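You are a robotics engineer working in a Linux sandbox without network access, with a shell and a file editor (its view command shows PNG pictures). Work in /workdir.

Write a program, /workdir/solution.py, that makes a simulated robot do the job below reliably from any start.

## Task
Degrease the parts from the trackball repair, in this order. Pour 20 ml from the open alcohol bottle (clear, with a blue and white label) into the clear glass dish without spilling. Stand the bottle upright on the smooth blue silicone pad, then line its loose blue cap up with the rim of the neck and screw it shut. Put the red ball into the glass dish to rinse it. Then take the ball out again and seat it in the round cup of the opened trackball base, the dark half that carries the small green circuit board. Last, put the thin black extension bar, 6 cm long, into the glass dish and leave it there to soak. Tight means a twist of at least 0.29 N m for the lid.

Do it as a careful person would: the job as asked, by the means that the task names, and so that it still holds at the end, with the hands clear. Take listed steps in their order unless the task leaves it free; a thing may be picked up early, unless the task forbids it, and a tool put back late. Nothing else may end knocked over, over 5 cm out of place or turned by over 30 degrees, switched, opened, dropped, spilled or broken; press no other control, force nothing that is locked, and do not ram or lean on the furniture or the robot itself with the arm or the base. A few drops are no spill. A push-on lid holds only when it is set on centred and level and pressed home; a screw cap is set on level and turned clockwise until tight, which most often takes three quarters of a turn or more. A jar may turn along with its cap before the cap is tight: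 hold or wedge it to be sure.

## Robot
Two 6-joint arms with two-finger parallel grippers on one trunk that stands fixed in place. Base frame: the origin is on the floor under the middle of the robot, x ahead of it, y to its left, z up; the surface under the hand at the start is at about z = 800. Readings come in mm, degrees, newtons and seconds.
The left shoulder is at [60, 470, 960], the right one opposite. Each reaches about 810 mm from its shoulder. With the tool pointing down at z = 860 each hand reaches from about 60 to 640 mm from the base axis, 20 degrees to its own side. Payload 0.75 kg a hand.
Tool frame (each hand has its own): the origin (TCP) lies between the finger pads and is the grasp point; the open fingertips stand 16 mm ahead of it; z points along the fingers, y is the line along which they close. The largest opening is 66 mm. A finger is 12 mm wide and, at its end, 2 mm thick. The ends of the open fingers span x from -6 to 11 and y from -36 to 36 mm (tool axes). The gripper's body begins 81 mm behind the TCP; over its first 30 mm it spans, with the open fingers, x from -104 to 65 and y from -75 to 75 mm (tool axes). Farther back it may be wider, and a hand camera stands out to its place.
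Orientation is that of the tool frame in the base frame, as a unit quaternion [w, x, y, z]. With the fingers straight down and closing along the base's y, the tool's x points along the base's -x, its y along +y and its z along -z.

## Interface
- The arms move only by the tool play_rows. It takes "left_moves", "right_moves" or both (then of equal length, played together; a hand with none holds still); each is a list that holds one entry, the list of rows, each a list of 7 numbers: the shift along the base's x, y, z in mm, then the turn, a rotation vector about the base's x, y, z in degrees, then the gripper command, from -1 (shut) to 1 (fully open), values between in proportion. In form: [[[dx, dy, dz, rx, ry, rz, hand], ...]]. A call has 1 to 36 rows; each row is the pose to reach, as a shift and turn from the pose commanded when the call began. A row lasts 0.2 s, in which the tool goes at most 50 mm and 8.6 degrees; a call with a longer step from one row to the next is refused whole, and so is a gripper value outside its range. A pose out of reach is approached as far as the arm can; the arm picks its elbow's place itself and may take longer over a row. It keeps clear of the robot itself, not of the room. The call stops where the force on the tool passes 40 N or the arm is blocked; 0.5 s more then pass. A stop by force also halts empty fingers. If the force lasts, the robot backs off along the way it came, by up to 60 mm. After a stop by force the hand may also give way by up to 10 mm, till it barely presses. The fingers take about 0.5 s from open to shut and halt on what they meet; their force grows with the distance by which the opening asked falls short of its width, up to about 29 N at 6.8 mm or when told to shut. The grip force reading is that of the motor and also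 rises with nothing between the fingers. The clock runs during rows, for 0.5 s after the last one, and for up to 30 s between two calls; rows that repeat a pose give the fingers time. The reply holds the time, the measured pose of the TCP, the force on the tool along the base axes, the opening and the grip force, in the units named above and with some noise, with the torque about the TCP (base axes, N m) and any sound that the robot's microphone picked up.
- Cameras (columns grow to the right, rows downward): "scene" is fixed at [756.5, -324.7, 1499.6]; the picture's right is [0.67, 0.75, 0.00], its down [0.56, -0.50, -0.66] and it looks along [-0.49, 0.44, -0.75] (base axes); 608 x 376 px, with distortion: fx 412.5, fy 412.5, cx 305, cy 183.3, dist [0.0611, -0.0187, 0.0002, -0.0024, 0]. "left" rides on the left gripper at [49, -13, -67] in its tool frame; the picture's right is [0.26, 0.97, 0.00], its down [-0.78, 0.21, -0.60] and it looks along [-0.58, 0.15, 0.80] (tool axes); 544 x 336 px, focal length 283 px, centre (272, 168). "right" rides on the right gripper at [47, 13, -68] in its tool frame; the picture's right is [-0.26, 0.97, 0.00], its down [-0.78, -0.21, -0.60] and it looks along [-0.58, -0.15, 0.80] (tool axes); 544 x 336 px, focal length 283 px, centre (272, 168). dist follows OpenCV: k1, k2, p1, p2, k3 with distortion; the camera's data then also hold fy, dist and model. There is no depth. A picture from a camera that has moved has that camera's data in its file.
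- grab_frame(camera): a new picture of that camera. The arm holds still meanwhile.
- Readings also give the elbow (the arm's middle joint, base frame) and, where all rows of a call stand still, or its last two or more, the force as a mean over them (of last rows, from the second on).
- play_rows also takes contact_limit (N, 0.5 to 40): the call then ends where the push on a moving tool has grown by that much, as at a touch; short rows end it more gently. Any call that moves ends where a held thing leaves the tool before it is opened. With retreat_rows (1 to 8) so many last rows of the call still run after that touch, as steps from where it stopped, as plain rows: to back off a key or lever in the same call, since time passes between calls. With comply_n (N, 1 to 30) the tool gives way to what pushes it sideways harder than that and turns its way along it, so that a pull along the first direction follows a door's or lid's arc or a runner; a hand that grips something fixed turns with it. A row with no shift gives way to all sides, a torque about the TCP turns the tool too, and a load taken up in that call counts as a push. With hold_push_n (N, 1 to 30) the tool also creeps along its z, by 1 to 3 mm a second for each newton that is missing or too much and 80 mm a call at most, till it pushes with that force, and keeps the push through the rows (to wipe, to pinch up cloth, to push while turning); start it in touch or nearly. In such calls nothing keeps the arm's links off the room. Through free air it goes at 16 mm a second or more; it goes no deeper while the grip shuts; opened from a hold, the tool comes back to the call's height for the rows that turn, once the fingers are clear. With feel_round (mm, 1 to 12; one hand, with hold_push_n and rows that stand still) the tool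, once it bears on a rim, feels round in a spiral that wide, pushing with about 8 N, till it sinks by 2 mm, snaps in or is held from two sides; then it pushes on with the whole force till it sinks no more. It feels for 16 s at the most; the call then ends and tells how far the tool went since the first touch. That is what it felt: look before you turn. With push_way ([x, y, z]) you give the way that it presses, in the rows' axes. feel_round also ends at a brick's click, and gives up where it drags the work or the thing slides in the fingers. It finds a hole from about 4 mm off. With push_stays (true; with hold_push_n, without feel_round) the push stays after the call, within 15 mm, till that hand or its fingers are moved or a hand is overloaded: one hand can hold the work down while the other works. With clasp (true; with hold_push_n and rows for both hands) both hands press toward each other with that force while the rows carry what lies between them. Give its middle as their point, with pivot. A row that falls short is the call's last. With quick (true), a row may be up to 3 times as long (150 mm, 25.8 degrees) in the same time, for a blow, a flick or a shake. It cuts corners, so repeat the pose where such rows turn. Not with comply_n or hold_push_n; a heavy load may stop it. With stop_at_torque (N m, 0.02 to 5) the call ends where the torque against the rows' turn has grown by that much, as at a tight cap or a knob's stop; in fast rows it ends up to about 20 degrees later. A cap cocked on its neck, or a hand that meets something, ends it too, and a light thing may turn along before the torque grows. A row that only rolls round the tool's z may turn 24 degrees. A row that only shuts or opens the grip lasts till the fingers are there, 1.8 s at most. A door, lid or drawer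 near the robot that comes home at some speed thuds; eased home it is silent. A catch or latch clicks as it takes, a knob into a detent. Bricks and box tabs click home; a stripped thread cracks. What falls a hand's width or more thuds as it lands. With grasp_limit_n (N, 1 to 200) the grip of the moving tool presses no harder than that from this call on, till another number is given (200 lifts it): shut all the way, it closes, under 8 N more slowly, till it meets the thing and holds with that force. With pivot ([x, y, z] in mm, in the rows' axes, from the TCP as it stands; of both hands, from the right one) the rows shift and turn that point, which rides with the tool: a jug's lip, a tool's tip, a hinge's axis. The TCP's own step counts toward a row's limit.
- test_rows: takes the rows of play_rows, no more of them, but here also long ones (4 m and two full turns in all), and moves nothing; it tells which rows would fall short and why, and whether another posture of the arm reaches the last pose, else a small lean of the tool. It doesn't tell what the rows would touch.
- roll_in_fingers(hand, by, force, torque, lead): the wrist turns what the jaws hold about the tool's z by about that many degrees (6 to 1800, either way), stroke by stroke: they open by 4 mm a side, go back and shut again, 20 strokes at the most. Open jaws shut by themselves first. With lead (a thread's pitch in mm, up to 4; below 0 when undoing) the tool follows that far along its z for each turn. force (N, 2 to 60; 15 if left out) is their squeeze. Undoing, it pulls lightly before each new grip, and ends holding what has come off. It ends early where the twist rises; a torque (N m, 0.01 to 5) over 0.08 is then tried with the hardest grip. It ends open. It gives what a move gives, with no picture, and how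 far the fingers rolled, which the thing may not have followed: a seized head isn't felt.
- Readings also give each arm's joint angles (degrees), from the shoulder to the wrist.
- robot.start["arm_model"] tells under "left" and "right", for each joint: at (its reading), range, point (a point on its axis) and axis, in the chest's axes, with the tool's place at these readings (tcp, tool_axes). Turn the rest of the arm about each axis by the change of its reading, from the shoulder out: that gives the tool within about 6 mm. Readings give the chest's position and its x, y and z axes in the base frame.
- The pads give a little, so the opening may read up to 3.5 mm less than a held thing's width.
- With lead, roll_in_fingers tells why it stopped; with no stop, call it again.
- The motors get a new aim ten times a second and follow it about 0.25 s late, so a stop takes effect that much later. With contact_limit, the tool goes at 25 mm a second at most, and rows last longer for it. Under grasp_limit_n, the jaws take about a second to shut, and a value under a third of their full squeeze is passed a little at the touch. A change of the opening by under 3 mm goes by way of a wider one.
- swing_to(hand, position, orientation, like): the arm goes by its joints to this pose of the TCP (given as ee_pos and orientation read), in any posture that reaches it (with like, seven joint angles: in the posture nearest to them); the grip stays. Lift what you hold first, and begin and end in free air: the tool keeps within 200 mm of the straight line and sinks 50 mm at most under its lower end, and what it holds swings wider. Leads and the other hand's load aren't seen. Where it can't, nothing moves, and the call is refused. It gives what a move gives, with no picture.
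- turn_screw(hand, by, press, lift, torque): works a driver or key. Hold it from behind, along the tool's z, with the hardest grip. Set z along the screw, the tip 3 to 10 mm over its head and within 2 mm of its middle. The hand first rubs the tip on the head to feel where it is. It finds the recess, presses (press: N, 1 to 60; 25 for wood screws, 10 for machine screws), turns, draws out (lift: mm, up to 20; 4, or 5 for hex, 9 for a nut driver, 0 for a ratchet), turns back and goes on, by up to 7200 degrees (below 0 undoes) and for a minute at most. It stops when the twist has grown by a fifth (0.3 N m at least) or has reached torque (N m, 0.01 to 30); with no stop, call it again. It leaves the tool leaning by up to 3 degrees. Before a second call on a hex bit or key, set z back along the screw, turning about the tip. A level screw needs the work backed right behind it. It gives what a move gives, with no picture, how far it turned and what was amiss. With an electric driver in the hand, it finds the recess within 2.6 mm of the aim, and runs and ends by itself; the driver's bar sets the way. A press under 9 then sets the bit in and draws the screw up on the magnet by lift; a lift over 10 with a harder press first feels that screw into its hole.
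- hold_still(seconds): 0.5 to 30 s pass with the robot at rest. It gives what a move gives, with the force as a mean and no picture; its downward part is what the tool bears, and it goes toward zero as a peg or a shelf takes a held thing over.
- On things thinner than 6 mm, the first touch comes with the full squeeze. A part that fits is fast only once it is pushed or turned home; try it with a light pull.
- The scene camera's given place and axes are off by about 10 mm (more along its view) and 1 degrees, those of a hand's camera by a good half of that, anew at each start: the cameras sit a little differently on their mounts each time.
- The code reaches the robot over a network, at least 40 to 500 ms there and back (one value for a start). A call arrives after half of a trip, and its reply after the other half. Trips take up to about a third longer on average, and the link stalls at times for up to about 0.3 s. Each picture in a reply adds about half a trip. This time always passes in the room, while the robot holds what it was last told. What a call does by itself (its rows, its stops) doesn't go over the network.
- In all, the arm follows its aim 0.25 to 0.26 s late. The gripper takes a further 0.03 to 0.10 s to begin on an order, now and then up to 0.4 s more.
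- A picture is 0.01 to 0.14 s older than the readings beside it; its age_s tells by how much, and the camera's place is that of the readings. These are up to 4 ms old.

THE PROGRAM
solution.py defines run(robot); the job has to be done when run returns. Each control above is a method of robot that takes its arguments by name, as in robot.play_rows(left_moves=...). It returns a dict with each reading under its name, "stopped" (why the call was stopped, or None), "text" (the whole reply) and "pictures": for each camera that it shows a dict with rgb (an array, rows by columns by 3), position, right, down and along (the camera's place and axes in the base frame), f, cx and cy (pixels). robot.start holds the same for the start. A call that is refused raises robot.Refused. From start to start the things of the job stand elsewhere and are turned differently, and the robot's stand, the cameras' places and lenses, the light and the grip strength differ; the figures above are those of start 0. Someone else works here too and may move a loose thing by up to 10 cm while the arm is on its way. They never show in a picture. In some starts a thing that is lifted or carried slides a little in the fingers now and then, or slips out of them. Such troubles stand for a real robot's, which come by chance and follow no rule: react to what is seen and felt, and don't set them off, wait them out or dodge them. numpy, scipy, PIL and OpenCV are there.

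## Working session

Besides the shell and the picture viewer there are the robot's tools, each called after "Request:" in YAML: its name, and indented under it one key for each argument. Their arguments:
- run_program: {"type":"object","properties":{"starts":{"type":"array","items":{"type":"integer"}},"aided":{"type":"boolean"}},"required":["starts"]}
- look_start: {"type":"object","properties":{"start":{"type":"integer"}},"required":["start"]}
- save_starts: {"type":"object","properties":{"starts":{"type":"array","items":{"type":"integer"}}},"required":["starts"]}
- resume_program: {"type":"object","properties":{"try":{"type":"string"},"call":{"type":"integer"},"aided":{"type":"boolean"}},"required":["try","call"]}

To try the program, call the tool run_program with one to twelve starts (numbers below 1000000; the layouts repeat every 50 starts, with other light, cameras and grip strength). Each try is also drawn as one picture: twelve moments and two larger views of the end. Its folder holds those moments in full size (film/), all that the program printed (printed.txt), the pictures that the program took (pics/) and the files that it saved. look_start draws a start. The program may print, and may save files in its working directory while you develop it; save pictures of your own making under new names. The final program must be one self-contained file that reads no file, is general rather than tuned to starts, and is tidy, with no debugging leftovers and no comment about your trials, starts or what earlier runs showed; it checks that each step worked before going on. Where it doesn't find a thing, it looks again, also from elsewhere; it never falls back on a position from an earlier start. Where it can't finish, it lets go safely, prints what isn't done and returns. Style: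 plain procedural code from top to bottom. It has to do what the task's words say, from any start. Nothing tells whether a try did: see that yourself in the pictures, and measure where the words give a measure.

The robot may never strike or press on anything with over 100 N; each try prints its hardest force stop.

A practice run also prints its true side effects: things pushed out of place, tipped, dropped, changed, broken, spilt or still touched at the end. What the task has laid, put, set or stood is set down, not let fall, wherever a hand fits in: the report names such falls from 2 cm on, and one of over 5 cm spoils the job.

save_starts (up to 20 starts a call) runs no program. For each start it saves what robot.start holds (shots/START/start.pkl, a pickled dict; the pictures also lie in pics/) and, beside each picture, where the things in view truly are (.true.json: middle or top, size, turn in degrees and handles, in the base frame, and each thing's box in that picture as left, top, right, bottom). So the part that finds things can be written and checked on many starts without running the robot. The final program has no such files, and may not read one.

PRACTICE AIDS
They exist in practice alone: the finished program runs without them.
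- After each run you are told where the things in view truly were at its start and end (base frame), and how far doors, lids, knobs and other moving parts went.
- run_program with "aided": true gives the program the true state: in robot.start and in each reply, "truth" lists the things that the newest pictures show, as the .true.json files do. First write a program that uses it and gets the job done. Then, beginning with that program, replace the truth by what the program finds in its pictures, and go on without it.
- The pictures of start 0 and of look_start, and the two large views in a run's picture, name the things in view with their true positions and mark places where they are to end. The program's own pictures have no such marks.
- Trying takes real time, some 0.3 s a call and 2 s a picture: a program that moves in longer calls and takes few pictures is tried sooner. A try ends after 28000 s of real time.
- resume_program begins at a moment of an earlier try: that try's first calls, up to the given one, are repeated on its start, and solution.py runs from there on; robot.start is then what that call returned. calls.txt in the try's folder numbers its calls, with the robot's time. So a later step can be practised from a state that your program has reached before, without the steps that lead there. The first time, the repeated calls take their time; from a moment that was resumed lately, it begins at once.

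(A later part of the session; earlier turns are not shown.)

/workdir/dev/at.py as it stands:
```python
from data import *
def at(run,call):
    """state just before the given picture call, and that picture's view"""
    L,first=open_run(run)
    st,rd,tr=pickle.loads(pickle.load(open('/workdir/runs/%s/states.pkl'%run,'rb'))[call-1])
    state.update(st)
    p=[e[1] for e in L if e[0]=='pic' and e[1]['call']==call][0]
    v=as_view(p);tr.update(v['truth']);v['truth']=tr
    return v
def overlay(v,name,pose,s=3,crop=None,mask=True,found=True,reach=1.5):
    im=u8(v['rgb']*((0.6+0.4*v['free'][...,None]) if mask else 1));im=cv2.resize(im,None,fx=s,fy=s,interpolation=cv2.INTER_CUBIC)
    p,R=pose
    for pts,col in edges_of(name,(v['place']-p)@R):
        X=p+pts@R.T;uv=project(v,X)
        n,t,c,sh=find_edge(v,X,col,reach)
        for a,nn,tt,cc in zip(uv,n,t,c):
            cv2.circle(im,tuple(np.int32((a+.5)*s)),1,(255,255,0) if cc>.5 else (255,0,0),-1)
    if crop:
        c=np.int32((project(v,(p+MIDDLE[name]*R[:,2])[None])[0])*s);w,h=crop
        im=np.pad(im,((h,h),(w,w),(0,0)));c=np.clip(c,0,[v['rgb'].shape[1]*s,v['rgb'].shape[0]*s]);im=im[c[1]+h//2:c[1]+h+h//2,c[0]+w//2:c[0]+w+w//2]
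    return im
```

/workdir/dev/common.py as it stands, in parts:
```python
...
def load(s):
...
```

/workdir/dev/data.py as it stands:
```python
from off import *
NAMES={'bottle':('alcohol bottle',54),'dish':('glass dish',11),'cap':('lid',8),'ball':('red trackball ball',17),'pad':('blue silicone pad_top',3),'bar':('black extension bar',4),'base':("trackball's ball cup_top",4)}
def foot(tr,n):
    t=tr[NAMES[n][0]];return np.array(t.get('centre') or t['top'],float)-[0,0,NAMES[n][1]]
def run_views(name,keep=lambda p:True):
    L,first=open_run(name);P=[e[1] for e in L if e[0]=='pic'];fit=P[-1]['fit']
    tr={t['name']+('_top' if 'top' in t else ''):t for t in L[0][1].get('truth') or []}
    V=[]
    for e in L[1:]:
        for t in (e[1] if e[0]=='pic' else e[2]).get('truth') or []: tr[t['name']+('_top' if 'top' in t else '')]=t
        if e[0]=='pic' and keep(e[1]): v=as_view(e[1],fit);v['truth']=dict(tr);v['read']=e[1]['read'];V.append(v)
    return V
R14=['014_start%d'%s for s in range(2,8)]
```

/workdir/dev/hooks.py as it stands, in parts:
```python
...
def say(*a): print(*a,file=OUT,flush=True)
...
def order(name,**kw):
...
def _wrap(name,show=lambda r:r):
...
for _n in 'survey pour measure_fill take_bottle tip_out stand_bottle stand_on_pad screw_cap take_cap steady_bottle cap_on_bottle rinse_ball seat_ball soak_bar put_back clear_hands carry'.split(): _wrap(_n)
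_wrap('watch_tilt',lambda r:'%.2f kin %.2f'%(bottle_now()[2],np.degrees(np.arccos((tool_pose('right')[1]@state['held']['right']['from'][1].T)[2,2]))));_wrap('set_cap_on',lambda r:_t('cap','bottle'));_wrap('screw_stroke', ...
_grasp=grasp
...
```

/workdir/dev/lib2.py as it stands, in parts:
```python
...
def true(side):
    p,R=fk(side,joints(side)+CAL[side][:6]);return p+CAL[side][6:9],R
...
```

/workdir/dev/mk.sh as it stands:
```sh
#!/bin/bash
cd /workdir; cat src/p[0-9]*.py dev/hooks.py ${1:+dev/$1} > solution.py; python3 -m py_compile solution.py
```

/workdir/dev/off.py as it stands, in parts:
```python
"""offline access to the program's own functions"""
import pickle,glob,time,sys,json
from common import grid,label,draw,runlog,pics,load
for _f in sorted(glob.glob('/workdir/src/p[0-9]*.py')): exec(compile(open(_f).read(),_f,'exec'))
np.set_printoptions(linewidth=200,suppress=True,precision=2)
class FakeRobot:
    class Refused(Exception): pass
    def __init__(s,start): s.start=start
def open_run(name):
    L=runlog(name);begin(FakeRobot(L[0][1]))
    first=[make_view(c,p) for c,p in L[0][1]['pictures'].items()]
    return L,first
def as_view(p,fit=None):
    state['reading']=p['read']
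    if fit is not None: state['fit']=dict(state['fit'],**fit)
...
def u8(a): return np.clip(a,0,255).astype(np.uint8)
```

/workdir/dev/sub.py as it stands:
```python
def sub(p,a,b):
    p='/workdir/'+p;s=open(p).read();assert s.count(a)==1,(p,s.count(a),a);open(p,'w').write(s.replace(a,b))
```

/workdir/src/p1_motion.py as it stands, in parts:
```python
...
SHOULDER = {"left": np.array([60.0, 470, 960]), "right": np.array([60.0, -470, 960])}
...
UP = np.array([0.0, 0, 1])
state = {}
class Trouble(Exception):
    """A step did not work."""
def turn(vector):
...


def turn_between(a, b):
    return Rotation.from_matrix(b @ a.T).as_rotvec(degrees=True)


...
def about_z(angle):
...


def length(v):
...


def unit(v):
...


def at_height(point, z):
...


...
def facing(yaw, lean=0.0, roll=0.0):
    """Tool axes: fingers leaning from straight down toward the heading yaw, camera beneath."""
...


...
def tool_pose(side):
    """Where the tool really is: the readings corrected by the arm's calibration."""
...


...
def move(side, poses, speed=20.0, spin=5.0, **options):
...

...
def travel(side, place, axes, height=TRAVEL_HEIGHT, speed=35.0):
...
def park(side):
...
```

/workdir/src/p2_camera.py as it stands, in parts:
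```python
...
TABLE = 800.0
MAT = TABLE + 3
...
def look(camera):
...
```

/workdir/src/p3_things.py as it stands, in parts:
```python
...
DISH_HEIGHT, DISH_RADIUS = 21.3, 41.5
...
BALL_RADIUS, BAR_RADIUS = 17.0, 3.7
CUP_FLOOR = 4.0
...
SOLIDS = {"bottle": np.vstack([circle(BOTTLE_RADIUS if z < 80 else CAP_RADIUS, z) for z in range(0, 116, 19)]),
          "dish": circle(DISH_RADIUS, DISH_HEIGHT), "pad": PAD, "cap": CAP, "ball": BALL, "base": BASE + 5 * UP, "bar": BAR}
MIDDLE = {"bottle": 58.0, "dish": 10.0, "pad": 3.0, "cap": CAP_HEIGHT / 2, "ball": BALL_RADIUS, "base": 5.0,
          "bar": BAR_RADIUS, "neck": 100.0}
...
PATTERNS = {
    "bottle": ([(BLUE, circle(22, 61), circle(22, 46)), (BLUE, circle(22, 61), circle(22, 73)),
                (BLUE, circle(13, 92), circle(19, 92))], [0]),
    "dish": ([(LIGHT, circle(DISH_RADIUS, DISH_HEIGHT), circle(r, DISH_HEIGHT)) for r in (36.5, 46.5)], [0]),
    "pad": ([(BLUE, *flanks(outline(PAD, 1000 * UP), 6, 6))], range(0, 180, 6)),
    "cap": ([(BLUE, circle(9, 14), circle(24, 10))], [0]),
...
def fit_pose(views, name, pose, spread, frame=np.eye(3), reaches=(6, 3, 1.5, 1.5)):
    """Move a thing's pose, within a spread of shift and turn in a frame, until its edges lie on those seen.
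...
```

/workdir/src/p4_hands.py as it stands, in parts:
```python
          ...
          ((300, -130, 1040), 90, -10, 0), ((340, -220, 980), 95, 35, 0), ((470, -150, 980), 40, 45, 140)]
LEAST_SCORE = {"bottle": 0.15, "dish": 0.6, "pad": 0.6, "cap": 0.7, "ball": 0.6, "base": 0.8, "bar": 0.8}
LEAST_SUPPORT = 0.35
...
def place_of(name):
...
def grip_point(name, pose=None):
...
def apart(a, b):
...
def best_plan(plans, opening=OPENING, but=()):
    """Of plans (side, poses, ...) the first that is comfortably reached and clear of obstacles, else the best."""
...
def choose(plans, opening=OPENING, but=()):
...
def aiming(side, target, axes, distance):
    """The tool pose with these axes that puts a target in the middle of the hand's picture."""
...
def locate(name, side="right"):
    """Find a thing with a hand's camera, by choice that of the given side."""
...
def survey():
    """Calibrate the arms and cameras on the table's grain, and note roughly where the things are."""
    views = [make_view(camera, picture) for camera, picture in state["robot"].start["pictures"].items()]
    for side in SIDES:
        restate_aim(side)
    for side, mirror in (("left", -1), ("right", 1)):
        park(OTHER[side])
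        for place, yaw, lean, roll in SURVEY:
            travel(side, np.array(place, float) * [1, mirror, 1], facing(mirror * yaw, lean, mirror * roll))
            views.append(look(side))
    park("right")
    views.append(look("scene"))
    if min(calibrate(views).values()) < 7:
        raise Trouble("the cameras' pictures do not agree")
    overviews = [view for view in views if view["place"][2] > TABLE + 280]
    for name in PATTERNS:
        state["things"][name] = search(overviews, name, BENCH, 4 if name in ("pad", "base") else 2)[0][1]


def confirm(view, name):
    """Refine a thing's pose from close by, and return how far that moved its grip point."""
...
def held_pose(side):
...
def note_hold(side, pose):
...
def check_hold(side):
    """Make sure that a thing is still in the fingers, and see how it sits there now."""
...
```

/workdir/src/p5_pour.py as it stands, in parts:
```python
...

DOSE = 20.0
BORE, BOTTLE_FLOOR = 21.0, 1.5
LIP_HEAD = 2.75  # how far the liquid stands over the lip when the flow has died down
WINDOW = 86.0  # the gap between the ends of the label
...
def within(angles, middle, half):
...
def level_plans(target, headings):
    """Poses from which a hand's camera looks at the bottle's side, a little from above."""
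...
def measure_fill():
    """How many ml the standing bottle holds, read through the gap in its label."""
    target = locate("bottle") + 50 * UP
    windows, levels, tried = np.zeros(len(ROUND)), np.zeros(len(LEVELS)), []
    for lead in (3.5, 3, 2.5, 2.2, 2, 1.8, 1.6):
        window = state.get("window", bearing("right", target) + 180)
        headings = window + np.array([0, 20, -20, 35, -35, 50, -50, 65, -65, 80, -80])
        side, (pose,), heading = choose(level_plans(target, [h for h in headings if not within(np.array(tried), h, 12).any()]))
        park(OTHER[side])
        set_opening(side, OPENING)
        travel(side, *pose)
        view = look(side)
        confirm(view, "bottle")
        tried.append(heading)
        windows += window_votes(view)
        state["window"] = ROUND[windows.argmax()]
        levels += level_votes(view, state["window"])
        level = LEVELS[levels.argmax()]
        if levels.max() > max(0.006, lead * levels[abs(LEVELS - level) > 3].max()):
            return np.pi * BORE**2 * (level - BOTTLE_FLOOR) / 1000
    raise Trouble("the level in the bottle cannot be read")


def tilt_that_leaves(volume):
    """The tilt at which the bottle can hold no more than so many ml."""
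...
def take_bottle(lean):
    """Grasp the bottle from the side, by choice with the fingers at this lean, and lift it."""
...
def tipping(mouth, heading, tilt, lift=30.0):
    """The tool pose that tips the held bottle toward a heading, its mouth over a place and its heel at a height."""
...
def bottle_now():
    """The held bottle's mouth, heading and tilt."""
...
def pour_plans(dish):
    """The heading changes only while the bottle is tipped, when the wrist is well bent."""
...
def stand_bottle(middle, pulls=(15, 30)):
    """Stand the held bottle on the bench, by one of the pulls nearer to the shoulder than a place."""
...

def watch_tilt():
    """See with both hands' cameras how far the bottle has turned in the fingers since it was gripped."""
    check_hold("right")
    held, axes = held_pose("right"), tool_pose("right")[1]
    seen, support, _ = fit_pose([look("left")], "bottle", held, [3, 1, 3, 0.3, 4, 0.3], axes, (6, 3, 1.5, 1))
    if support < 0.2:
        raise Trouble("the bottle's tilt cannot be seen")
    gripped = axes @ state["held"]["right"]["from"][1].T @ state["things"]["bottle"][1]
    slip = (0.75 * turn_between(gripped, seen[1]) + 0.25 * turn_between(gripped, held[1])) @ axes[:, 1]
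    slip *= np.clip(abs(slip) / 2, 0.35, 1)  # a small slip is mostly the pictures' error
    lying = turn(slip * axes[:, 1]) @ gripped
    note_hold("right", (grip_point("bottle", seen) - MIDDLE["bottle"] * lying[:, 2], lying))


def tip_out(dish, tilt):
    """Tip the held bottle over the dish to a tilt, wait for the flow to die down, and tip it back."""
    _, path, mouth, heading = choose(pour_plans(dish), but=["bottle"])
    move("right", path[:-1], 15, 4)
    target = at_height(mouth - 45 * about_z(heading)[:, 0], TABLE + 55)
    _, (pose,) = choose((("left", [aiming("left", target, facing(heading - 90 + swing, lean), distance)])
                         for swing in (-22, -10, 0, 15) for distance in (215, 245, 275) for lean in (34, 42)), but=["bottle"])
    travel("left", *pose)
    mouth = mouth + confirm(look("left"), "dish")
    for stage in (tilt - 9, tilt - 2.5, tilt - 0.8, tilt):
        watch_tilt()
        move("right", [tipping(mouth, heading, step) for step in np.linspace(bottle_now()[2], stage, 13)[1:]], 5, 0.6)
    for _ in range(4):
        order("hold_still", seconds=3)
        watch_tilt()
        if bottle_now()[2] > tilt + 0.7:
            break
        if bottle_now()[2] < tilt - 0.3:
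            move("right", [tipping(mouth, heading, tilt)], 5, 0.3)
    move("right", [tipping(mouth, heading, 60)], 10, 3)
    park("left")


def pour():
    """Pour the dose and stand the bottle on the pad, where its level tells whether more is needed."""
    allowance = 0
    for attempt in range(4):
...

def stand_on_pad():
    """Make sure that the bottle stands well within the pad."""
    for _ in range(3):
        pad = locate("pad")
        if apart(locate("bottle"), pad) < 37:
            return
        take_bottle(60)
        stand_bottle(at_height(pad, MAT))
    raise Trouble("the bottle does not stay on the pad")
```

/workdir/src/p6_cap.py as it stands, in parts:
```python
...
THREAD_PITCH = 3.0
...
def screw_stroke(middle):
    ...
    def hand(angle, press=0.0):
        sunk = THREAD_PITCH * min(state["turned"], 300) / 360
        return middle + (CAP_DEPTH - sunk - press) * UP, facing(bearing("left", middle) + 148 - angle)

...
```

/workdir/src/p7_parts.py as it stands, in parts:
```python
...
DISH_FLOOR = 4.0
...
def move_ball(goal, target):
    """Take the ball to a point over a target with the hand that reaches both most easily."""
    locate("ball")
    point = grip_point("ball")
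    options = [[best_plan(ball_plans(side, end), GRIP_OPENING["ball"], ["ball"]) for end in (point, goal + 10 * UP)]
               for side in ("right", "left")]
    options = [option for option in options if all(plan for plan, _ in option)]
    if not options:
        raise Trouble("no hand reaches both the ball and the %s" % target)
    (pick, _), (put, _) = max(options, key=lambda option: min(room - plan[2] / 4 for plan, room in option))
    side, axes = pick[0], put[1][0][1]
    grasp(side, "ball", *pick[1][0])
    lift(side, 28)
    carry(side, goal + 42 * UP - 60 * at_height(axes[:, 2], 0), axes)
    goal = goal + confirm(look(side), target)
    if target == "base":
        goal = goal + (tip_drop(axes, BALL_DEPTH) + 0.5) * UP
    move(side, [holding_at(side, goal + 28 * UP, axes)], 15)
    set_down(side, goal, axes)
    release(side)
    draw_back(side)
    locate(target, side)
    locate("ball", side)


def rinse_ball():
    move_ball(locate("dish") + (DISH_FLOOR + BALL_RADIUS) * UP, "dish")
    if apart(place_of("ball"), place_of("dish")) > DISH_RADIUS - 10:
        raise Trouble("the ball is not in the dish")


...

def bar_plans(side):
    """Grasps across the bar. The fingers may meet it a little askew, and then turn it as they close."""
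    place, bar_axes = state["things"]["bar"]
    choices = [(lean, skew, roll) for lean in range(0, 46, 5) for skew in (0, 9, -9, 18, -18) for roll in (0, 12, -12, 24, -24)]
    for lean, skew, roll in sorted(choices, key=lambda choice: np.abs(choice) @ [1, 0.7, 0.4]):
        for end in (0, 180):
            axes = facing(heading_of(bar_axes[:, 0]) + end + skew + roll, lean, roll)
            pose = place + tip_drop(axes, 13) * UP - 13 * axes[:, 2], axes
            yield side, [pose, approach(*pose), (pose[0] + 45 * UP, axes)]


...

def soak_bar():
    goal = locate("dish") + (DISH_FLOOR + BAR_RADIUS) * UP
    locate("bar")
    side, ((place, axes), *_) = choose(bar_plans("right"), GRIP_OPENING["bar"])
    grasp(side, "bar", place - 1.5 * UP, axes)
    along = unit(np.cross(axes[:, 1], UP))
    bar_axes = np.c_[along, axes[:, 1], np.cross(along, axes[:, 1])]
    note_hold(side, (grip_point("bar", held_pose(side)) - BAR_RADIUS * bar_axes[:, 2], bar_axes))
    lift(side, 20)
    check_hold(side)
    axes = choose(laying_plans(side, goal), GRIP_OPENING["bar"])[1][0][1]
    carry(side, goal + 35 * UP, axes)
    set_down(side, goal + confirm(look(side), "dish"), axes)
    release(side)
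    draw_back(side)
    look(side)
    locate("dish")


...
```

View /workdir/view/a.png

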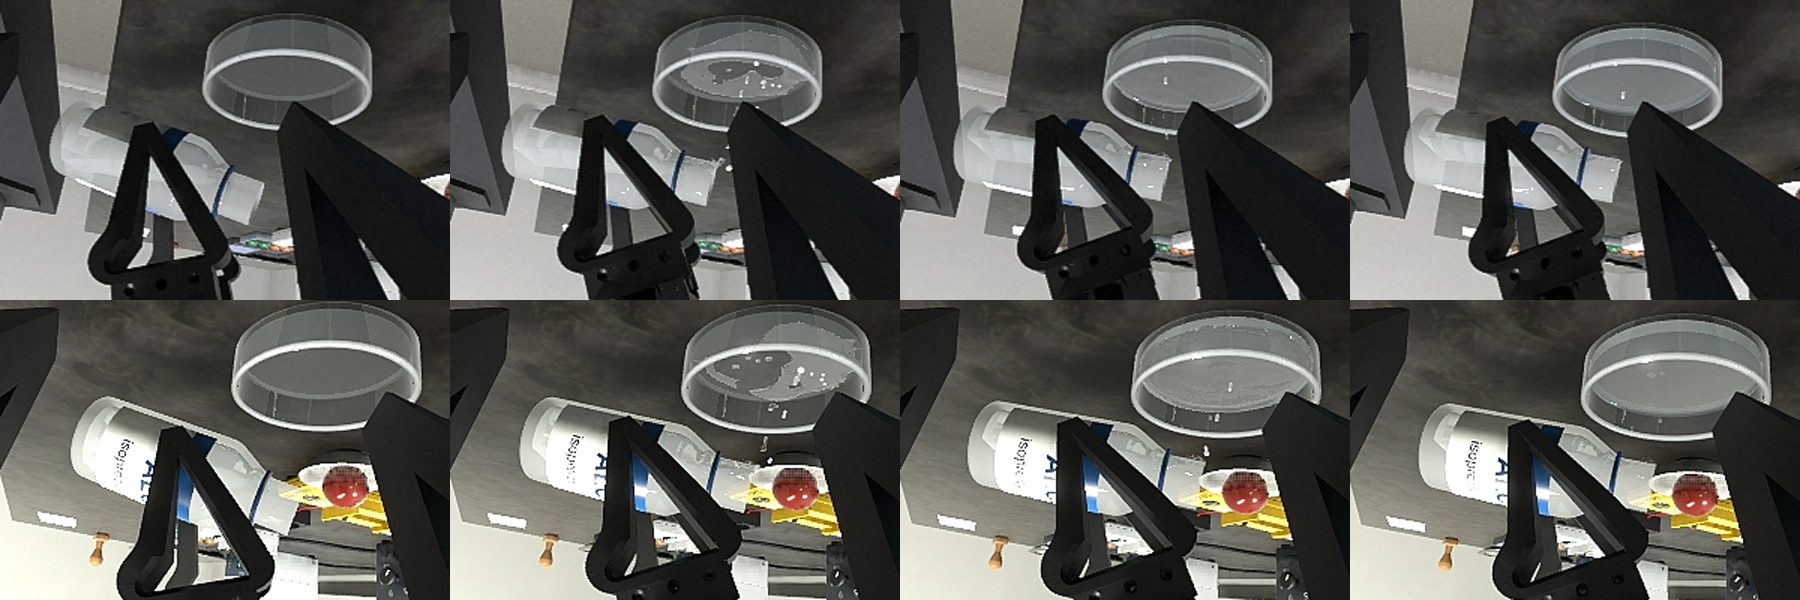

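```bash
cd /workdir/dev && cat > t.py <<'E'
from at import *
import off
for d in sorted(glob.glob('/workdir/runs/0[12]*')):
    r=d.split('/')[-1]
    if r<'019': continue
    L,_=open_run(r);S=pickle.load(open(d+'/states.pkl','rb'))
    P=[e[1] for e in L if e[0]=='pic' and e[1]['tag']=='watch_tilt'];o=[];keep=None
    for a,b in list(zip(P[::2],P[1::2]))[:8]:
        st,rd,tr=pickle.loads(S[a['call']-1]);state.update(st)
        if keep is not None: state['held']['right']['pose']=keep
        off.look=lambda cam:as_view(a if cam=='right' else b)
        state['reading']=a['read'];check_hold('right')
        held, axes = held_pose("right"), tool_pose("right")[1]
        seen, support, _ = fit_pose([off.look("left")], "bottle", held, [3, 1, 3, 0.3, 4, 0.3], axes, (6, 3, 1.5, 1))
        gripped = axes @ state["held"]["right"]["from"][1].T @ state["things"]["bottle"][1]
        o.append([turn_between(gripped, seen[1])@axes[:,1],turn_between(gripped, held[1])@axes[:,1],support])
        lying=turn((.75*o[-1][0]+.25*o[-1][1])*axes[:,1])@gripped
        note_hold("right", (grip_point("bottle", seen) - MIDDLE["bottle"] * lying[:, 2], lying));keep=state['held']['right']['pose']
    if o: o=np.array(o);print(r[-11:],'l',o[:,0].round(1),'r',o[:,1].round(1),'%.2f'%o[:,2].min())
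E
python3 t.py
```

```text
019_start3 l [-0.1 -0.3 -0.3 -0.4 -0.3 -0.2 -0.3 -0.4] r [-0.2 -0.2  0.  -0.2 -0.1 -0.2 -0.2 -0.2] 0.43
019_start5 l [-0.7 -0.7 -0.7 -0.7 -0.8 -0.4 -0.6 -0.7] r [1.6 1.5 1.6 1.4 1.5 1.5 1.6 1.6] 0.51
019_start8 l [0.3 0.3 0.3 0.2 0.1 0.1 0.2 0.2] r [-1.3 -1.3 -1.4 -1.2 -1.  -1.1 -1.2 -1.3] 0.53
019_start9 l [ 0.5  0.2  0.1 -0.1  0.  -0.1  0.   0.2] r [ 0.1 -0.1  0.1  0.3  0.1 -0.1  0.2  0.2] 0.45
020_start10 l [0.5 0.7 0.5 0.4 0.3 0.4 0.4 0.3] r [1.3 1.2 1.  1.1 0.9 0.8 0.8 1. ] 0.59
020_start11 l [-5.  -5.5 -5.7 -5.6 -5.6 -5.5 -5.6 -5.6] r [-4.3 -4.1 -4.5 -4.3 -4.5 -4.6 -4.3 -4.6] 0.45
020_start12 l [0.1 0.1 0.1 0.2 0.1 0.1 0.2 0. ] r [1.4 1.4 1.6 1.4 1.4 1.4 1.3 1.4] 0.63
020_start18 l [0.3 0.3 0.3 0.  0.1] r [1.3 1.3 1.4 1.6 1.4] 0.66
020_start19 l [0.3 0.5 0.6 0.2 0.4 0.2 0.4 0.3] r [0.4 0.7 0.5 0.5 0.5 0.5 0.4 0.5] 0.59
020_start3 l [ 0.1 -0.1  0.1  0.1  0.   0.1  0.   0. ] r [-0.5 -0.3 -0.2 -0.5 -0.4 -0.5 -0.5 -0.6] 0.45
```

```bash
cd /workdir/dev && cat common.py | head -40; ls ../shots | tr '\n' ' '; cat > t2.py <<'E'
from at import *
import json
L,_=open_run('020_start19');S=pickle.load(open('/workdir/runs/020_start19/states.pkl','rb'))
st,rd,tr=pickle.loads(S[50]);state.update(st);state['fit']={k:np.zeros(15) for k in state['fit']}
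def truth(s):
    T={}
    for f in glob.glob('/workdir/shots/%d/**/*.true.json'%s,recursive=True):
        J=json.load(open(f))
        for t in (J if isinstance(J,list) else J['things']): T[t['name']+('_top' if 'top' in t else '')]=t
    return T
for s in list(range(0,40,2))+[-3,-19,-5]:
    T=truth(abs(s))
    if not T: continue
    state['things']={n:(foot(T,n),np.eye(3)) for n in PATTERNS}
    if s<0: p=place_of('pad');state['things']['bottle']=(p+15*unit(at_height(SHOULDER['right']-p,0))+3*UP,np.eye(3))
    t=place_of('bottle')+50*UP;row=''
    for h in range(-180,180,10):
        p,room=best_plan(level_plans(t,[h]));row+='.' if p is None else p[0][0].upper() if room>10 else p[0][0]
    print(s,t[:2].round(),place_of('dish')[:2].round(),row)
E
python3 t2.py
```

```text
import pickle, json, glob, numpy as np, cv2
def load(s):
    st=pickle.load(open(f'/workdir/shots/{s}/start.pkl','rb'))
    tr={}
    for c in ('scene','left','right'):
        for t in json.load(open(f'/workdir/shots/{s}/pics/000_{c}.true.json'))['things']:
            k=t['name']+('_top' if 'top' in t else '')
            tr.setdefault(k,dict(t)); tr[k].pop('box',None)
            if 'box' in t: tr[k]['box_'+c]=t['box']
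    return st,tr
def camR(p): return np.array([p['right'],p['down'],p['along']],float).T
def proj(p,X):
    X=np.atleast_2d(np.asarray(X,float)); c=(X-np.asarray(p['position']))@camR(p)
    x=c[:,0]/c[:,2];y=c[:,1]/c[:,2]
    if 'dist' in p:
        k1,k2,p1,p2,k3=p['dist'];r2=x*x+y*y;g=1+k1*r2+k2*r2*r2+k3*r2**3
        x,y=x*g+2*p1*x*y+p2*(r2+2*x*x),y*g+p1*(r2+2*y*y)+2*p2*x*y
    return np.c_[p['f']*x+p['cx'],p.get('fy',p['f'])*y+p['cy']]
def circ(c,r,n=40):
    a=np.linspace(0,2*np.pi,n); return np.c_[c[0]+r*np.cos(a),c[1]+r*np.sin(a),np.full(n,c[2])]
def draw(im,uv,col=(255,255,0),s=1,closed=False):
    cv2.polylines(im,[np.round((np.clip(uv,-3000,3000)*s)*16).astype(np.int32)],closed,col,1,cv2.LINE_AA,4)
def grid(ims,n,name,s=1):
    ims=list(ims)
    h=max(i.shape[0] for i in ims);w=max(i.shape[1] for i in ims)
    ims=[np.pad(i,((0,h-i.shape[0]),(0,w-i.shape[1]),(0,0))) for i in ims]
    while len(ims)%n: ims.append(np.zeros_like(ims[0]))
    g=np.vstack([np.hstack(ims[i:i+n]) for i in range(0,len(ims),n)])
    if s!=1: g=cv2.resize(g,None,fx=s,fy=s,interpolation=cv2.INTER_CUBIC if s>1 else cv2.INTER_AREA)
    cv2.imwrite('/workdir/view/'+name+'.png',g[...,::-1])
def runlog(name):
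    return pickle.load(open(f'/workdir/runs/{name}/log.pkl','rb'))
def pics(name): return [e[1] for e in runlog(name) if e[0]=='pic']
def label(im,t):
    im=im.copy();cv2.putText(im,str(t),(4,18),0,0.6,(255,255,0),1,cv2.LINE_AA);return im
import sys; sys.path.insert(0,'/workdir/src')
np.set_printoptions(linewidth=200,suppress=True,precision=2)
import p1_motion as M1
def calcam(p,fit=None):
    s=p['cam'];M1.state['reading']=p['read'];M1.state['fit']=fit or p['fit'];F=M1.state['fit'][s]
0 1 10 11 12 13 14 15 16 17 18 19 2 20 21 22 23 24 25 26 27 28 29 3 30 31 32 33 34 35 36 37 38 39 4 5 6 7 8 9 0 [317.  31.] [400. -87.] RRRRLRRRRRRRRRRr....LLLLLLLLLLLLLLRR
2 [313. -44.] [ 348. -249.] RRRRRRRRRRRRRRRRRR....LLLLLLLLLRRRRR
4 [296. -36.] [ 376. -146.] RRRRRRRRRRRRRRRRRR...LLLLLLLLLLRRRRR
6 [357. -22.] [ 374. -172.] RRRRRRRRRRRRRRRR......LLLLLLLLLLLRRR
8 [327. -63.] [429. -80.] RRRRRRRRRRRRRRRRRR.....LLLLLLLLRRRRR
10 [278.  -1.] [ 312. -120.] RRRRRRRRRRRRRRRRR...LLLLLLLLLLLLLRRR
12 [409. -30.] [ 401. -136.] RRRRRRRRRRRRRR..........LLLLLLLLLRRR
14 [291.  78.] [ 348. -110.] RRRRRLLRRRRRRRR..LLLLLLLLLLLLLLLLLLL
16 [384.  23.] [ 381. -149.] RRRRRRRRRRRRRR........LLLLLLLLLLLLRR
18 [262.  95.] [310. -46.] RRRRRLLLRRRRRRRLLLLLLLLLLLLLLLLLLLLL
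20 [324. 168.] [ 388. -176.] LLLRRRRRRRRR...lLLLLLLLLLLLLLLLLlLLL
22 [368.  44.] [ 326. -118.] RRRRLRRRRRRRRR.......LLLLLLLLLLLLLLR
24 [265. -38.] [ 407. -133.] RRRRRRRRRRRRRRRRRRR.lLLLLLLLLLLRRRRR
26 [270. -32.] [ 335. -159.] RRRRRRRRRRRRRRRRRRR.lLLLLLLLLLLRRRRR
28 [280.  17.] [ 377. -134.] RRRRRRRRRRRRRRRRR..LLLLLLLLLLLLLLLRR
30 [372.  28.] [ 370. -107.] RRRRRRRRRRRRRR.......lLLLLLLLLLLLLRR
32 [323.   5.] [ 383. -261.] RRRRRRRRRRRRRRRR.....LLLLLLLLLLLLRRR
34 [399. -18.] [ 347. -185.] RRRRRRRRRRRRRR.........lLLLLLLLLLRRR
36 [281.  18.] [341. -85.] RRRRRRRRRRRRRRRRR..LLLLLLLLLLLLLLLRR
38 [245.  67.] [ 297. -116.] RRRRRLLRRRRRRRRRLLLLLLLLLLLLLLlLLLLR
-3 [413. 187.] [ 391. -109.] LLLLLRRRLLL........LLLLLLLLLLLLLLLLL
-19 [412. 137.] [447. -60.] LLRRRRRRRRR.........lLLLLLLLLLLLLLLL
-5 [412. 137.] [ 319. -145.] LLRRRRRRRRR.........lLLLLLLLLLLLLLLL
```

```bash
cd /workdir/dev && python3 - <<'E'
from sub import sub
s=open('/workdir/src/p5_pour.py').read()
a=s.index('def watch_tilt');b=s.index('def stand_on_pad')
s=s[:a]+'''def watch_tilt():
    """See with both hands' cameras how the bottle really lies; the view from the side counts most."""
    check_hold("right")
    held, tool_axes = held_pose("right"), tool_pose("right")[1]
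    seen, support, _ = fit_pose([look("left")], "bottle", held, [3, 1, 3, 0.3, 4, 0.3], tool_axes, (6, 3, 1.5, 1))
    if support < 0.2:
        raise Trouble("the bottle's tilt cannot be seen")
    axes = turn(0.25 * turn_between(seen[1], held[1])) @ seen[1]
    note_hold("right", (grip_point("bottle", seen) - MIDDLE["bottle"] * axes[:, 2], axes))
    return bottle_now()[2]


def tip_out(dish, tilt):
    """Tip the held bottle over the dish to a tilt, wait for the flow to die down, and tip it back."""
    _, path, mouth, heading = choose(pour_plans(dish), but=["bottle"])
    move("right", path[:-1], 15, 4)
    target = at_height(mouth - 45 * about_z(heading)[:, 0], TABLE + 55)
    _, (pose,) = choose((("left", [aiming("left", target, facing(heading - 90 + swing, lean), distance)])
                         for swing in (-22, -10, 0, 15) for distance in (215, 245, 275) for lean in (34, 42)), but=["bottle"])
    travel("left", *pose)
    mouth = mouth + confirm(look("left"), "dish")
    for stage in (tilt - 9, tilt - 2.5, tilt - 0.8, tilt):
        move("right", [tipping(mouth, heading, step) for step in np.linspace(watch_tilt(), stage, 13)[1:]], 5, 0.6)
    seen = []
    for _ in range(4):
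        order("hold_still", seconds=3)
        seen.append(watch_tilt())
        state["tipped"] = np.mean(seen[-2:])
        if seen[-1] > tilt + 0.7:
            break
        if seen[-1] < tilt - 0.25 and len(seen) < 3:
            move("right", [tipping(mouth, heading, tilt)], 5, 0.3)
    move("right", [tipping(mouth, heading, 60)], 10, 3)
    park("left")


def pour():
    """Pour a little less than the dose, read the level, and top up by tipping as much further as is missing."""
    for _ in range(5):
        fill = measure_fill()
        rest = state.setdefault("rest", fill - DOSE)
        on_pad = apart(place_of("bottle"), place_of("pad")) < 60
        if fill < rest + (2 if on_pad else 1):
            print("Poured %.1f ml." % (rest + DOSE - fill))
            return
        if "tipped" in state:
            tilt = state["tipped"] + tilt_that_leaves(rest) - tilt_that_leaves(fill)
            stand = at_height(locate("pad"), MAT), (15, 30)
        else:
            tilt = tilt_that_leaves(rest + RESERVE)
            stand = at_height(place_of("bottle"), TABLE), (0, 15, -15)
        dish = locate("dish")
        take_bottle(np.clip(apart(dish, SHOULDER["right"]) / 5 - 40, 57, 72))
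        tip_out(dish, tilt)
        stand_bottle(*stand)
    raise Trouble("too little comes out of the bottle")


'''+s[b:]
open('/workdir/src/p5_pour.py','w').write(s)
sub('src/p5_pour.py','DOSE = 20.0\n','DOSE, RESERVE = 20.0, 3.5\n')
sub('src/p5_pour.py','LIP_HEAD = 2.75','LIP_HEAD = 2.3')
sub('src/p5_pour.py','''        headings = window + np.array([0, 20, -20, 35, -35, 50, -50, 65, -65, 80, -80])
        side, (pose,), heading = choose(level_plans(target, [h for h in headings if not within(np.array(tried), h, 12).any()]))
''','''        headings = sorted(window + np.array([0, 20, -20, 35, -35, 50, -50, 58, -58, 66, -66, 75, -75]),
                          key=lambda heading: within(np.array(tried), heading, 12).sum())
        side, (pose,), heading = choose(level_plans(target, headings))
''')
sub('src/p6_cap.py','''        sunk = THREAD_PITCH * min(state["turned"], 300) / 360''','''        sunk = THREAD_PITCH * min(state.setdefault("turned", 0), 300) / 360''')
sub('src/p7_parts.py','''    """Take the ball to a point over a target with the hand that reaches both most easily."""
    locate("ball")
''','''    """Take the ball to a point over a target with the hand that reaches both most easily."""
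''')
s=open('/workdir/src/p7_parts.py').read()
a=s.index('def rinse_ball');b=s.index('def bar_plans')
s=s[:a]+'''def in_dish(name):
    place, axes = state["things"][name]
    return length((place + SOLIDS[name] @ axes.T - place_of("dish"))[:, :2]).max() < DISH_RADIUS + 3


def in_cup():
    return length(place_of("ball") - place_of("base") - CUP_FLOOR * UP) < 9


def rinse_ball():
    dish = locate("dish")
    locate("ball")
    if not in_dish("ball"):
        move_ball(dish + (DISH_FLOOR + BALL_RADIUS) * UP, "dish")
    if not in_dish("ball"):
        raise Trouble("the ball is not in the dish")


def seat_ball():
    base = locate("base")
    locate("ball")
    if not in_cup():
        move_ball(base + (CUP_FLOOR + BALL_RADIUS) * UP, "base")
    if not in_cup():
        raise Trouble("the ball is not in the cup")


'''+s[b:]
open('/workdir/src/p7_parts.py','w').write(s)
sub('src/p7_parts.py','''def soak_bar():
    goal = locate("dish") + (DISH_FLOOR + BAR_RADIUS) * UP
    locate("bar")
    side''','''def move_bar(goal):
    side''')
sub('src/p7_parts.py','''    look(side)
    locate("dish")
''','''    locate("dish", side)
    locate("bar", side)


def soak_bar():
    dish = locate("dish")
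    locate("bar")
    if not in_dish("bar"):
        move_bar(dish + (DISH_FLOOR + BAR_RADIUS) * UP)
    if not in_dish("bar"):
        raise Trouble("the bar is not in the dish")
''')
sub('src/p4_hands.py','"base": 0.8, "bar": 0.8}','"base": 0.8, "bar": 0.9}')
sub('dev/hooks.py',"_wrap('watch_tilt',lambda r:'%.2f kin %.2f'%(bottle_now()[2],","_tip=tip_out\ndef tip_out(d,t): say('  aim tilt %.2f'%t);_tip(d,t);say('  tipped %.2f'%state['tipped'])\n_wrap('watch_tilt',lambda r:'%.2f kin %.2f'%(bottle_now()[2],")
E
./mk.sh
```

```text
(no output)
```

Request:
run_program:
  starts: [0,1,2,4,6,7,13,14,15,16,17,19]
  aided: true

```text
start 0: the program ran to its end; ended at 865 s after 396 calls; force stops 0; side effects: none; picture: runs/021_start0/film.png
truly, at the start (base frame, mm): alcohol bottle middle [317.0, 31.0, 854.0], turned 1.0 degrees; glass dish middle [400.0, -87.0, 811.0], turned -70.0 degrees; blue silicone pad top [420.0, 150.0, 803.0], turned -90.0 degrees; red trackball ball middle [500.0, -190.0, 824.0], turned -90.0 degrees; trackball's ball cup top [591.0, 45.0, 807.0], turned -90.0 degrees; black extension bar middle [558.0, -50.0, 807.0], turned -90.0 degrees; blue silicone pad middle [420.0, 150.0, 801.0], turned -90.0 degrees; small white dish middle [500.0, -190.0, 810.0], turned -90.0 degrees; battery test button middle [512.0, -250.0, 819.0], slid to -0.0 (shut 0.0, open 2.0); lid middle [460.0, 20.0, 808.0], turned -90.0 degrees; battery tester middle [550.0, -250.0, 816.0], turned -90.0 degrees; cooling fan rotor middle [560.0, -390.0, 810.0], turned to -0.0 degrees (shut 0.0, open 360.0); small cooling fan middle [560.0, -390.0, 809.0], turned -90.0 degrees; grey and purple screwdriver middle [645.0, -84.0, 814.0], turned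 97.0 degrees; trackball base middle [614.0, 29.0, 814.0], turned -90.0 degrees; steel screw dish middle [665.0, -285.0, 809.0], turned -90.0 degrees
truly, at the end (base frame, mm): alcohol bottle middle [403.0, 128.0, 857.0], turned -34.0 degrees; glass dish middle [402.0, -85.0, 811.0], turned -71.0 degrees; blue silicone pad top [420.0, 150.0, 803.0], turned -90.0 degrees; red trackball ball middle [596.0, 46.0, 824.0], turned -102.0 degrees; trackball's ball cup top [596.0, 46.0, 807.0], turned -90.0 degrees; black extension bar middle [405.0, -84.0, 808.0], turned 29.0 degrees; lid middle [403.0, 128.0, 907.0], turned 12.0 degrees; battery test button middle [512.0, -250.0, 819.0], slid to -0.0 (shut 0.0, open 2.0); blue silicone pad middle [420.0, 150.0, 801.0], turned -90.0 degrees; cooling fan rotor middle [560.0, -390.0, 810.0], turned to -0.0 degrees (shut 0.0, open 360.0); small cooling fan middle [560.0, -390.0, 809.0], turned -90.0 degrees; small white dish middle [500.0, -190.0, 810.0], turned -90.0 degrees; battery tester middle [550.0, -250.0, 816.0], turned -90.0 degrees; battery charger middle [570.0, -530.0, 819.0], turned -90.0 degrees
truly, parts that move: battery test button slides from 0 (shut) to 2 (open) mm: -0 at the start, -0 to -0 on the way, -0 at the end; cooling fan rotor turns from 0 (shut) to 360 (open) degrees: -0 at the start, -0 to -0 on the way, -0 at the end; crocodile clip jaw turns from 0 (shut) to 24 (open) degrees: -0 at the start, -0 to -0 on the way, -0 at the end; scroll wheel turns from 0 (shut) to 360 (open) degrees: 0 at the start, 0 to 0 on the way, 0 at the end; battery tester contact slides from 0 (shut) to 3 (open) mm: -0 at the start, -0 to -0 on the way, -0 at the end; button board screw turns from 0 (shut) to 360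 (open) degrees: 360 at the start, 360 to 360 on the way, 360 at the end; red tactile button slides from 0 (shut) to 0 (open) mm: -0 at the start, -0 to -0 on the way, -0 at the end; far board screw turns from 0 (shut) to 360 (open) degrees: 360 at the start, 360 to 360 on the way, 360 at the end
Poured 25.2 ml.
The job is done.

start 1: the program ran to its end; ended at 750 s after 388 calls; force stops 0; side effects: none; picture: runs/021_start1/film.png
truly, at the start (base frame, mm): alcohol bottle middle [378.0, -20.0, 854.0], turned -111.0 degrees; glass dish middle [396.0, -123.0, 811.0], turned -119.0 degrees; blue silicone pad top [420.0, 100.0, 803.0], turned -90.0 degrees; red trackball ball middle [500.0, -240.0, 824.0], turned -90.0 degrees; trackball's ball cup top [591.0, -5.0, 807.0], turned -90.0 degrees; black extension bar middle [558.0, -100.0, 807.0], turned -90.0 degrees; blue silicone pad middle [420.0, 100.0, 801.0], turned -90.0 degrees; lid middle [460.0, -30.0, 808.0], turned -90.0 degrees; small white dish middle [500.0, -240.0, 810.0], turned -90.0 degrees; battery test button middle [512.0, -300.0, 819.0], slid to -0.0 (shut 0.0, open 2.0); battery tester middle [550.0, -300.0, 816.0], turned -90.0 degrees; trackball base middle [614.0, -21.0, 814.0], turned -90.0 degrees; green grid mat middle [651.0, 49.0, 801.0], turned -90.0 degrees; crocodile clip jaw middle [685.0, 97.0, 816.0], turned to -0.0 degrees (shut 0.0, open 24.0); steel crocodile clip middle [685.0, 99.0, 813.0], turned -90.0 degrees; grey and purple screwdriver middle [645.0, -134.0, 814.0], turned 97.0 degrees
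truly, at the end (base frame, mm): alcohol bottle middle [413.0, 87.0, 857.0], turned -103.0 degrees; glass dish middle [396.0, -126.0, 811.0], turned -119.0 degrees; blue silicone pad top [420.0, 99.0, 803.0], turned -90.0 degrees; red trackball ball middle [591.0, -5.0, 824.0], turned -42.0 degrees; trackball's ball cup top [591.0, -5.0, 807.0], turned -90.0 degrees; black extension bar middle [398.0, -126.0, 808.0], turned -75.0 degrees; lid middle [413.0, 87.0, 907.0], turned -11.0 degrees; battery test button middle [512.0, -300.0, 819.0], slid to -0.0 (shut 0.0, open 2.0); small white dish middle [500.0, -240.0, 810.0], turned -90.0 degrees; battery tester middle [550.0, -300.0, 816.0], turned -90.0 degrees; cooling fan rotor middle [560.0, -440.0, 810.0], turned to -0.0 degrees (shut 0.0, open 360.0); small cooling fan middle [560.0, -440.0, 809.0], turned -90.0 degrees; blue silicone pad middle [420.0, 99.0, 801.0], turned -90.0 degrees
truly, parts that move: battery test button slides from 0 (shut) to 2 (open) mm: -0 at the start, -0 to -0 on the way, -0 at the end; crocodile clip jaw turns from 0 (shut) to 24 (open) degrees: -0 at the start, -0 to -0 on the way, -0 at the end; cooling fan rotor turns from 0 (shut) to 360 (open) degrees: -0 at the start, -0 to -0 on the way, -0 at the end; scroll wheel turns from 0 (shut) to 360 (open) degrees: 0 at the start, 0 to 0 on the way, 0 at the end; battery tester contact slides from 0 (shut) to 3 (open) mm: -0 at the start, -0 to -0 on the way, -0 at the end; near board screw turns from 0 (shut) to 360 (open) degrees: 360 at the start, 360 to 360 on the way, 360 at the end; button board screw turns from 0 (shut) to 360 (open) degrees: 360 at the start, 360 to 360 on the way, 360 at the end; red tactile button slides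 from 0 (shut) to 0 (open) mm: -0 at the start, -0 to -0 on the way, -0 at the end
Poured 24.4 ml.
The job is done.

start 2: the program ran to its end; ended at 1371 s after 646 calls; force stops 0; side effects: none; picture: runs/021_start2/film.png
truly, at the start (base frame, mm): alcohol bottle middle [313.0, -44.0, 854.0], turned -7.0 degrees; glass dish middle [348.0, -249.0, 811.0], turned -26.0 degrees; blue silicone pad top [420.0, 100.0, 803.0], turned -90.0 degrees; red trackball ball middle [500.0, -240.0, 824.0], turned -90.0 degrees; trackball's ball cup top [591.0, -5.0, 807.0], turned -90.0 degrees; black extension bar middle [558.0, -100.0, 807.0], turned -90.0 degrees; blue silicone pad middle [420.0, 100.0, 801.0], turned -90.0 degrees; lid middle [460.0, -30.0, 808.0], turned -90.0 degrees; battery test button middle [512.0, -300.0, 819.0], slid to -0.0 (shut 0.0, open 2.0); small white dish middle [500.0, -240.0, 810.0], turned -90.0 degrees; battery tester middle [550.0, -300.0, 816.0], turned -90.0 degrees; cooling fan rotor middle [560.0, -440.0, 810.0], turned to -0.0 degrees (shut 0.0, open 360.0); small cooling fan middle [560.0, -440.0, 809.0], turned -90.0 degrees; trackball base middle [614.0, -21.0, 814.0], turned -90.0 degrees
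truly, at the end (base frame, mm): alcohol bottle middle [414.0, 91.0, 857.0], turned -13.0 degrees; glass dish middle [348.0, -249.0, 811.0], turned -26.0 degrees; blue silicone pad top [421.0, 100.0, 803.0], turned -90.0 degrees; red trackball ball middle [501.0, -240.0, 824.0], turned -90.0 degrees; trackball's ball cup top [591.0, -5.0, 807.0], turned -90.0 degrees; black extension bar middle [558.0, -100.0, 807.0], turned -90.0 degrees; lid middle [414.0, 91.0, 907.0], turned -17.0 degrees; battery test button middle [512.0, -300.0, 819.0], slid to -0.0 (shut 0.0, open 2.0); small white dish middle [500.0, -240.0, 810.0], turned -90.0 degrees; battery tester middle [550.0, -300.0, 816.0], turned -90.0 degrees; cooling fan rotor middle [560.0, -440.0, 810.0], turned to -0.0 degrees (shut 0.0, open 360.0); small cooling fan middle [560.0, -440.0, 809.0], turned -90.0 degrees; blue silicone pad middle [421.0, 100.0, 801.0], turned -90.0 degrees; charge button middle [540.0, -600.0, 825.0], slid to -0.0 (shut 0.0, open 2.0)
truly, parts that move: battery test button slides from 0 (shut) to 2 (open) mm: -0 at the start, -0 to -0 on the way, -0 at the end; cooling fan rotor turns from 0 (shut) to 360 (open) degrees: -0 at the start, -0 to -0 on the way, -0 at the end; charge button slides from 0 (shut) to 2 (open) mm: -0 at the start, -0 to -0 on the way, -0 at the end; crocodile clip jaw turns from 0 (shut) to 24 (open) degrees: -0 at the start, -0 to -0 on the way, -0 at the end; scroll wheel turns from 0 (shut) to 360 (open) degrees: 0 at the start, 0 to 0 on the way, 0 at the end; battery tester contact slides from 0 (shut) to 3 (open) mm: -0 at the start, -0 to -0 on the way, -0 at the end; voltage knob turns from 0 (shut) to 270 (open) degrees: 0 at the start, 0 to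 0 on the way, 0 at the end; left charger contact slides from 0 (shut) to 3 (open) mm: -0 at the start, -0 to -0 on the way, -0 at the end
Poured 20.5 ml.
Setback: the ball is nowhere to be seen.
Setback: the dish is no longer where it was.
Setback: the dish is no longer where it was.
Setback: the dish is no longer where it was.
Setback: the dish is no longer where it was.
Not done, because the dish is no longer where it was: rinse the ball in the dish; seat the ball in the trackball's cup; leave the bar in the dish; take the hands clear.

start 4: the program ran to its end; ended at 1223 s after 548 calls; force stops 0; side effects: none; picture: runs/021_start4/film.png
truly, at the start (base frame, mm): alcohol bottle middle [296.0, -36.0, 854.0], turned 4.0 degrees; glass dish middle [376.0, -146.0, 811.0], turned 64.0 degrees; blue silicone pad top [420.0, 150.0, 803.0], turned -90.0 degrees; red trackball ball middle [500.0, -190.0, 824.0], turned -90.0 degrees; trackball's ball cup top [591.0, 45.0, 807.0], turned -90.0 degrees; black extension bar middle [558.0, -50.0, 807.0], turned -90.0 degrees; blue silicone pad middle [420.0, 150.0, 801.0], turned -90.0 degrees; lid middle [460.0, 20.0, 808.0], turned -90.0 degrees; small white dish middle [500.0, -190.0, 810.0], turned -90.0 degrees; battery test button middle [512.0, -250.0, 819.0], slid to -0.0 (shut 0.0, open 2.0); trackball base middle [614.0, 29.0, 814.0], turned -90.0 degrees; green grid mat middle [651.0, 99.0, 801.0], turned -90.0 degrees; battery tester middle [550.0, -250.0, 816.0], turned -90.0 degrees; steel crocodile clip middle [685.0, 149.0, 813.0], turned -90.0 degrees; grey and purple screwdriver middle [645.0, -84.0, 814.0], turned 97.0 degrees; scroll wheel middle [702.0, 68.0, 821.0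], turned to 0.0 degrees (shut 0.0, open 360.0)
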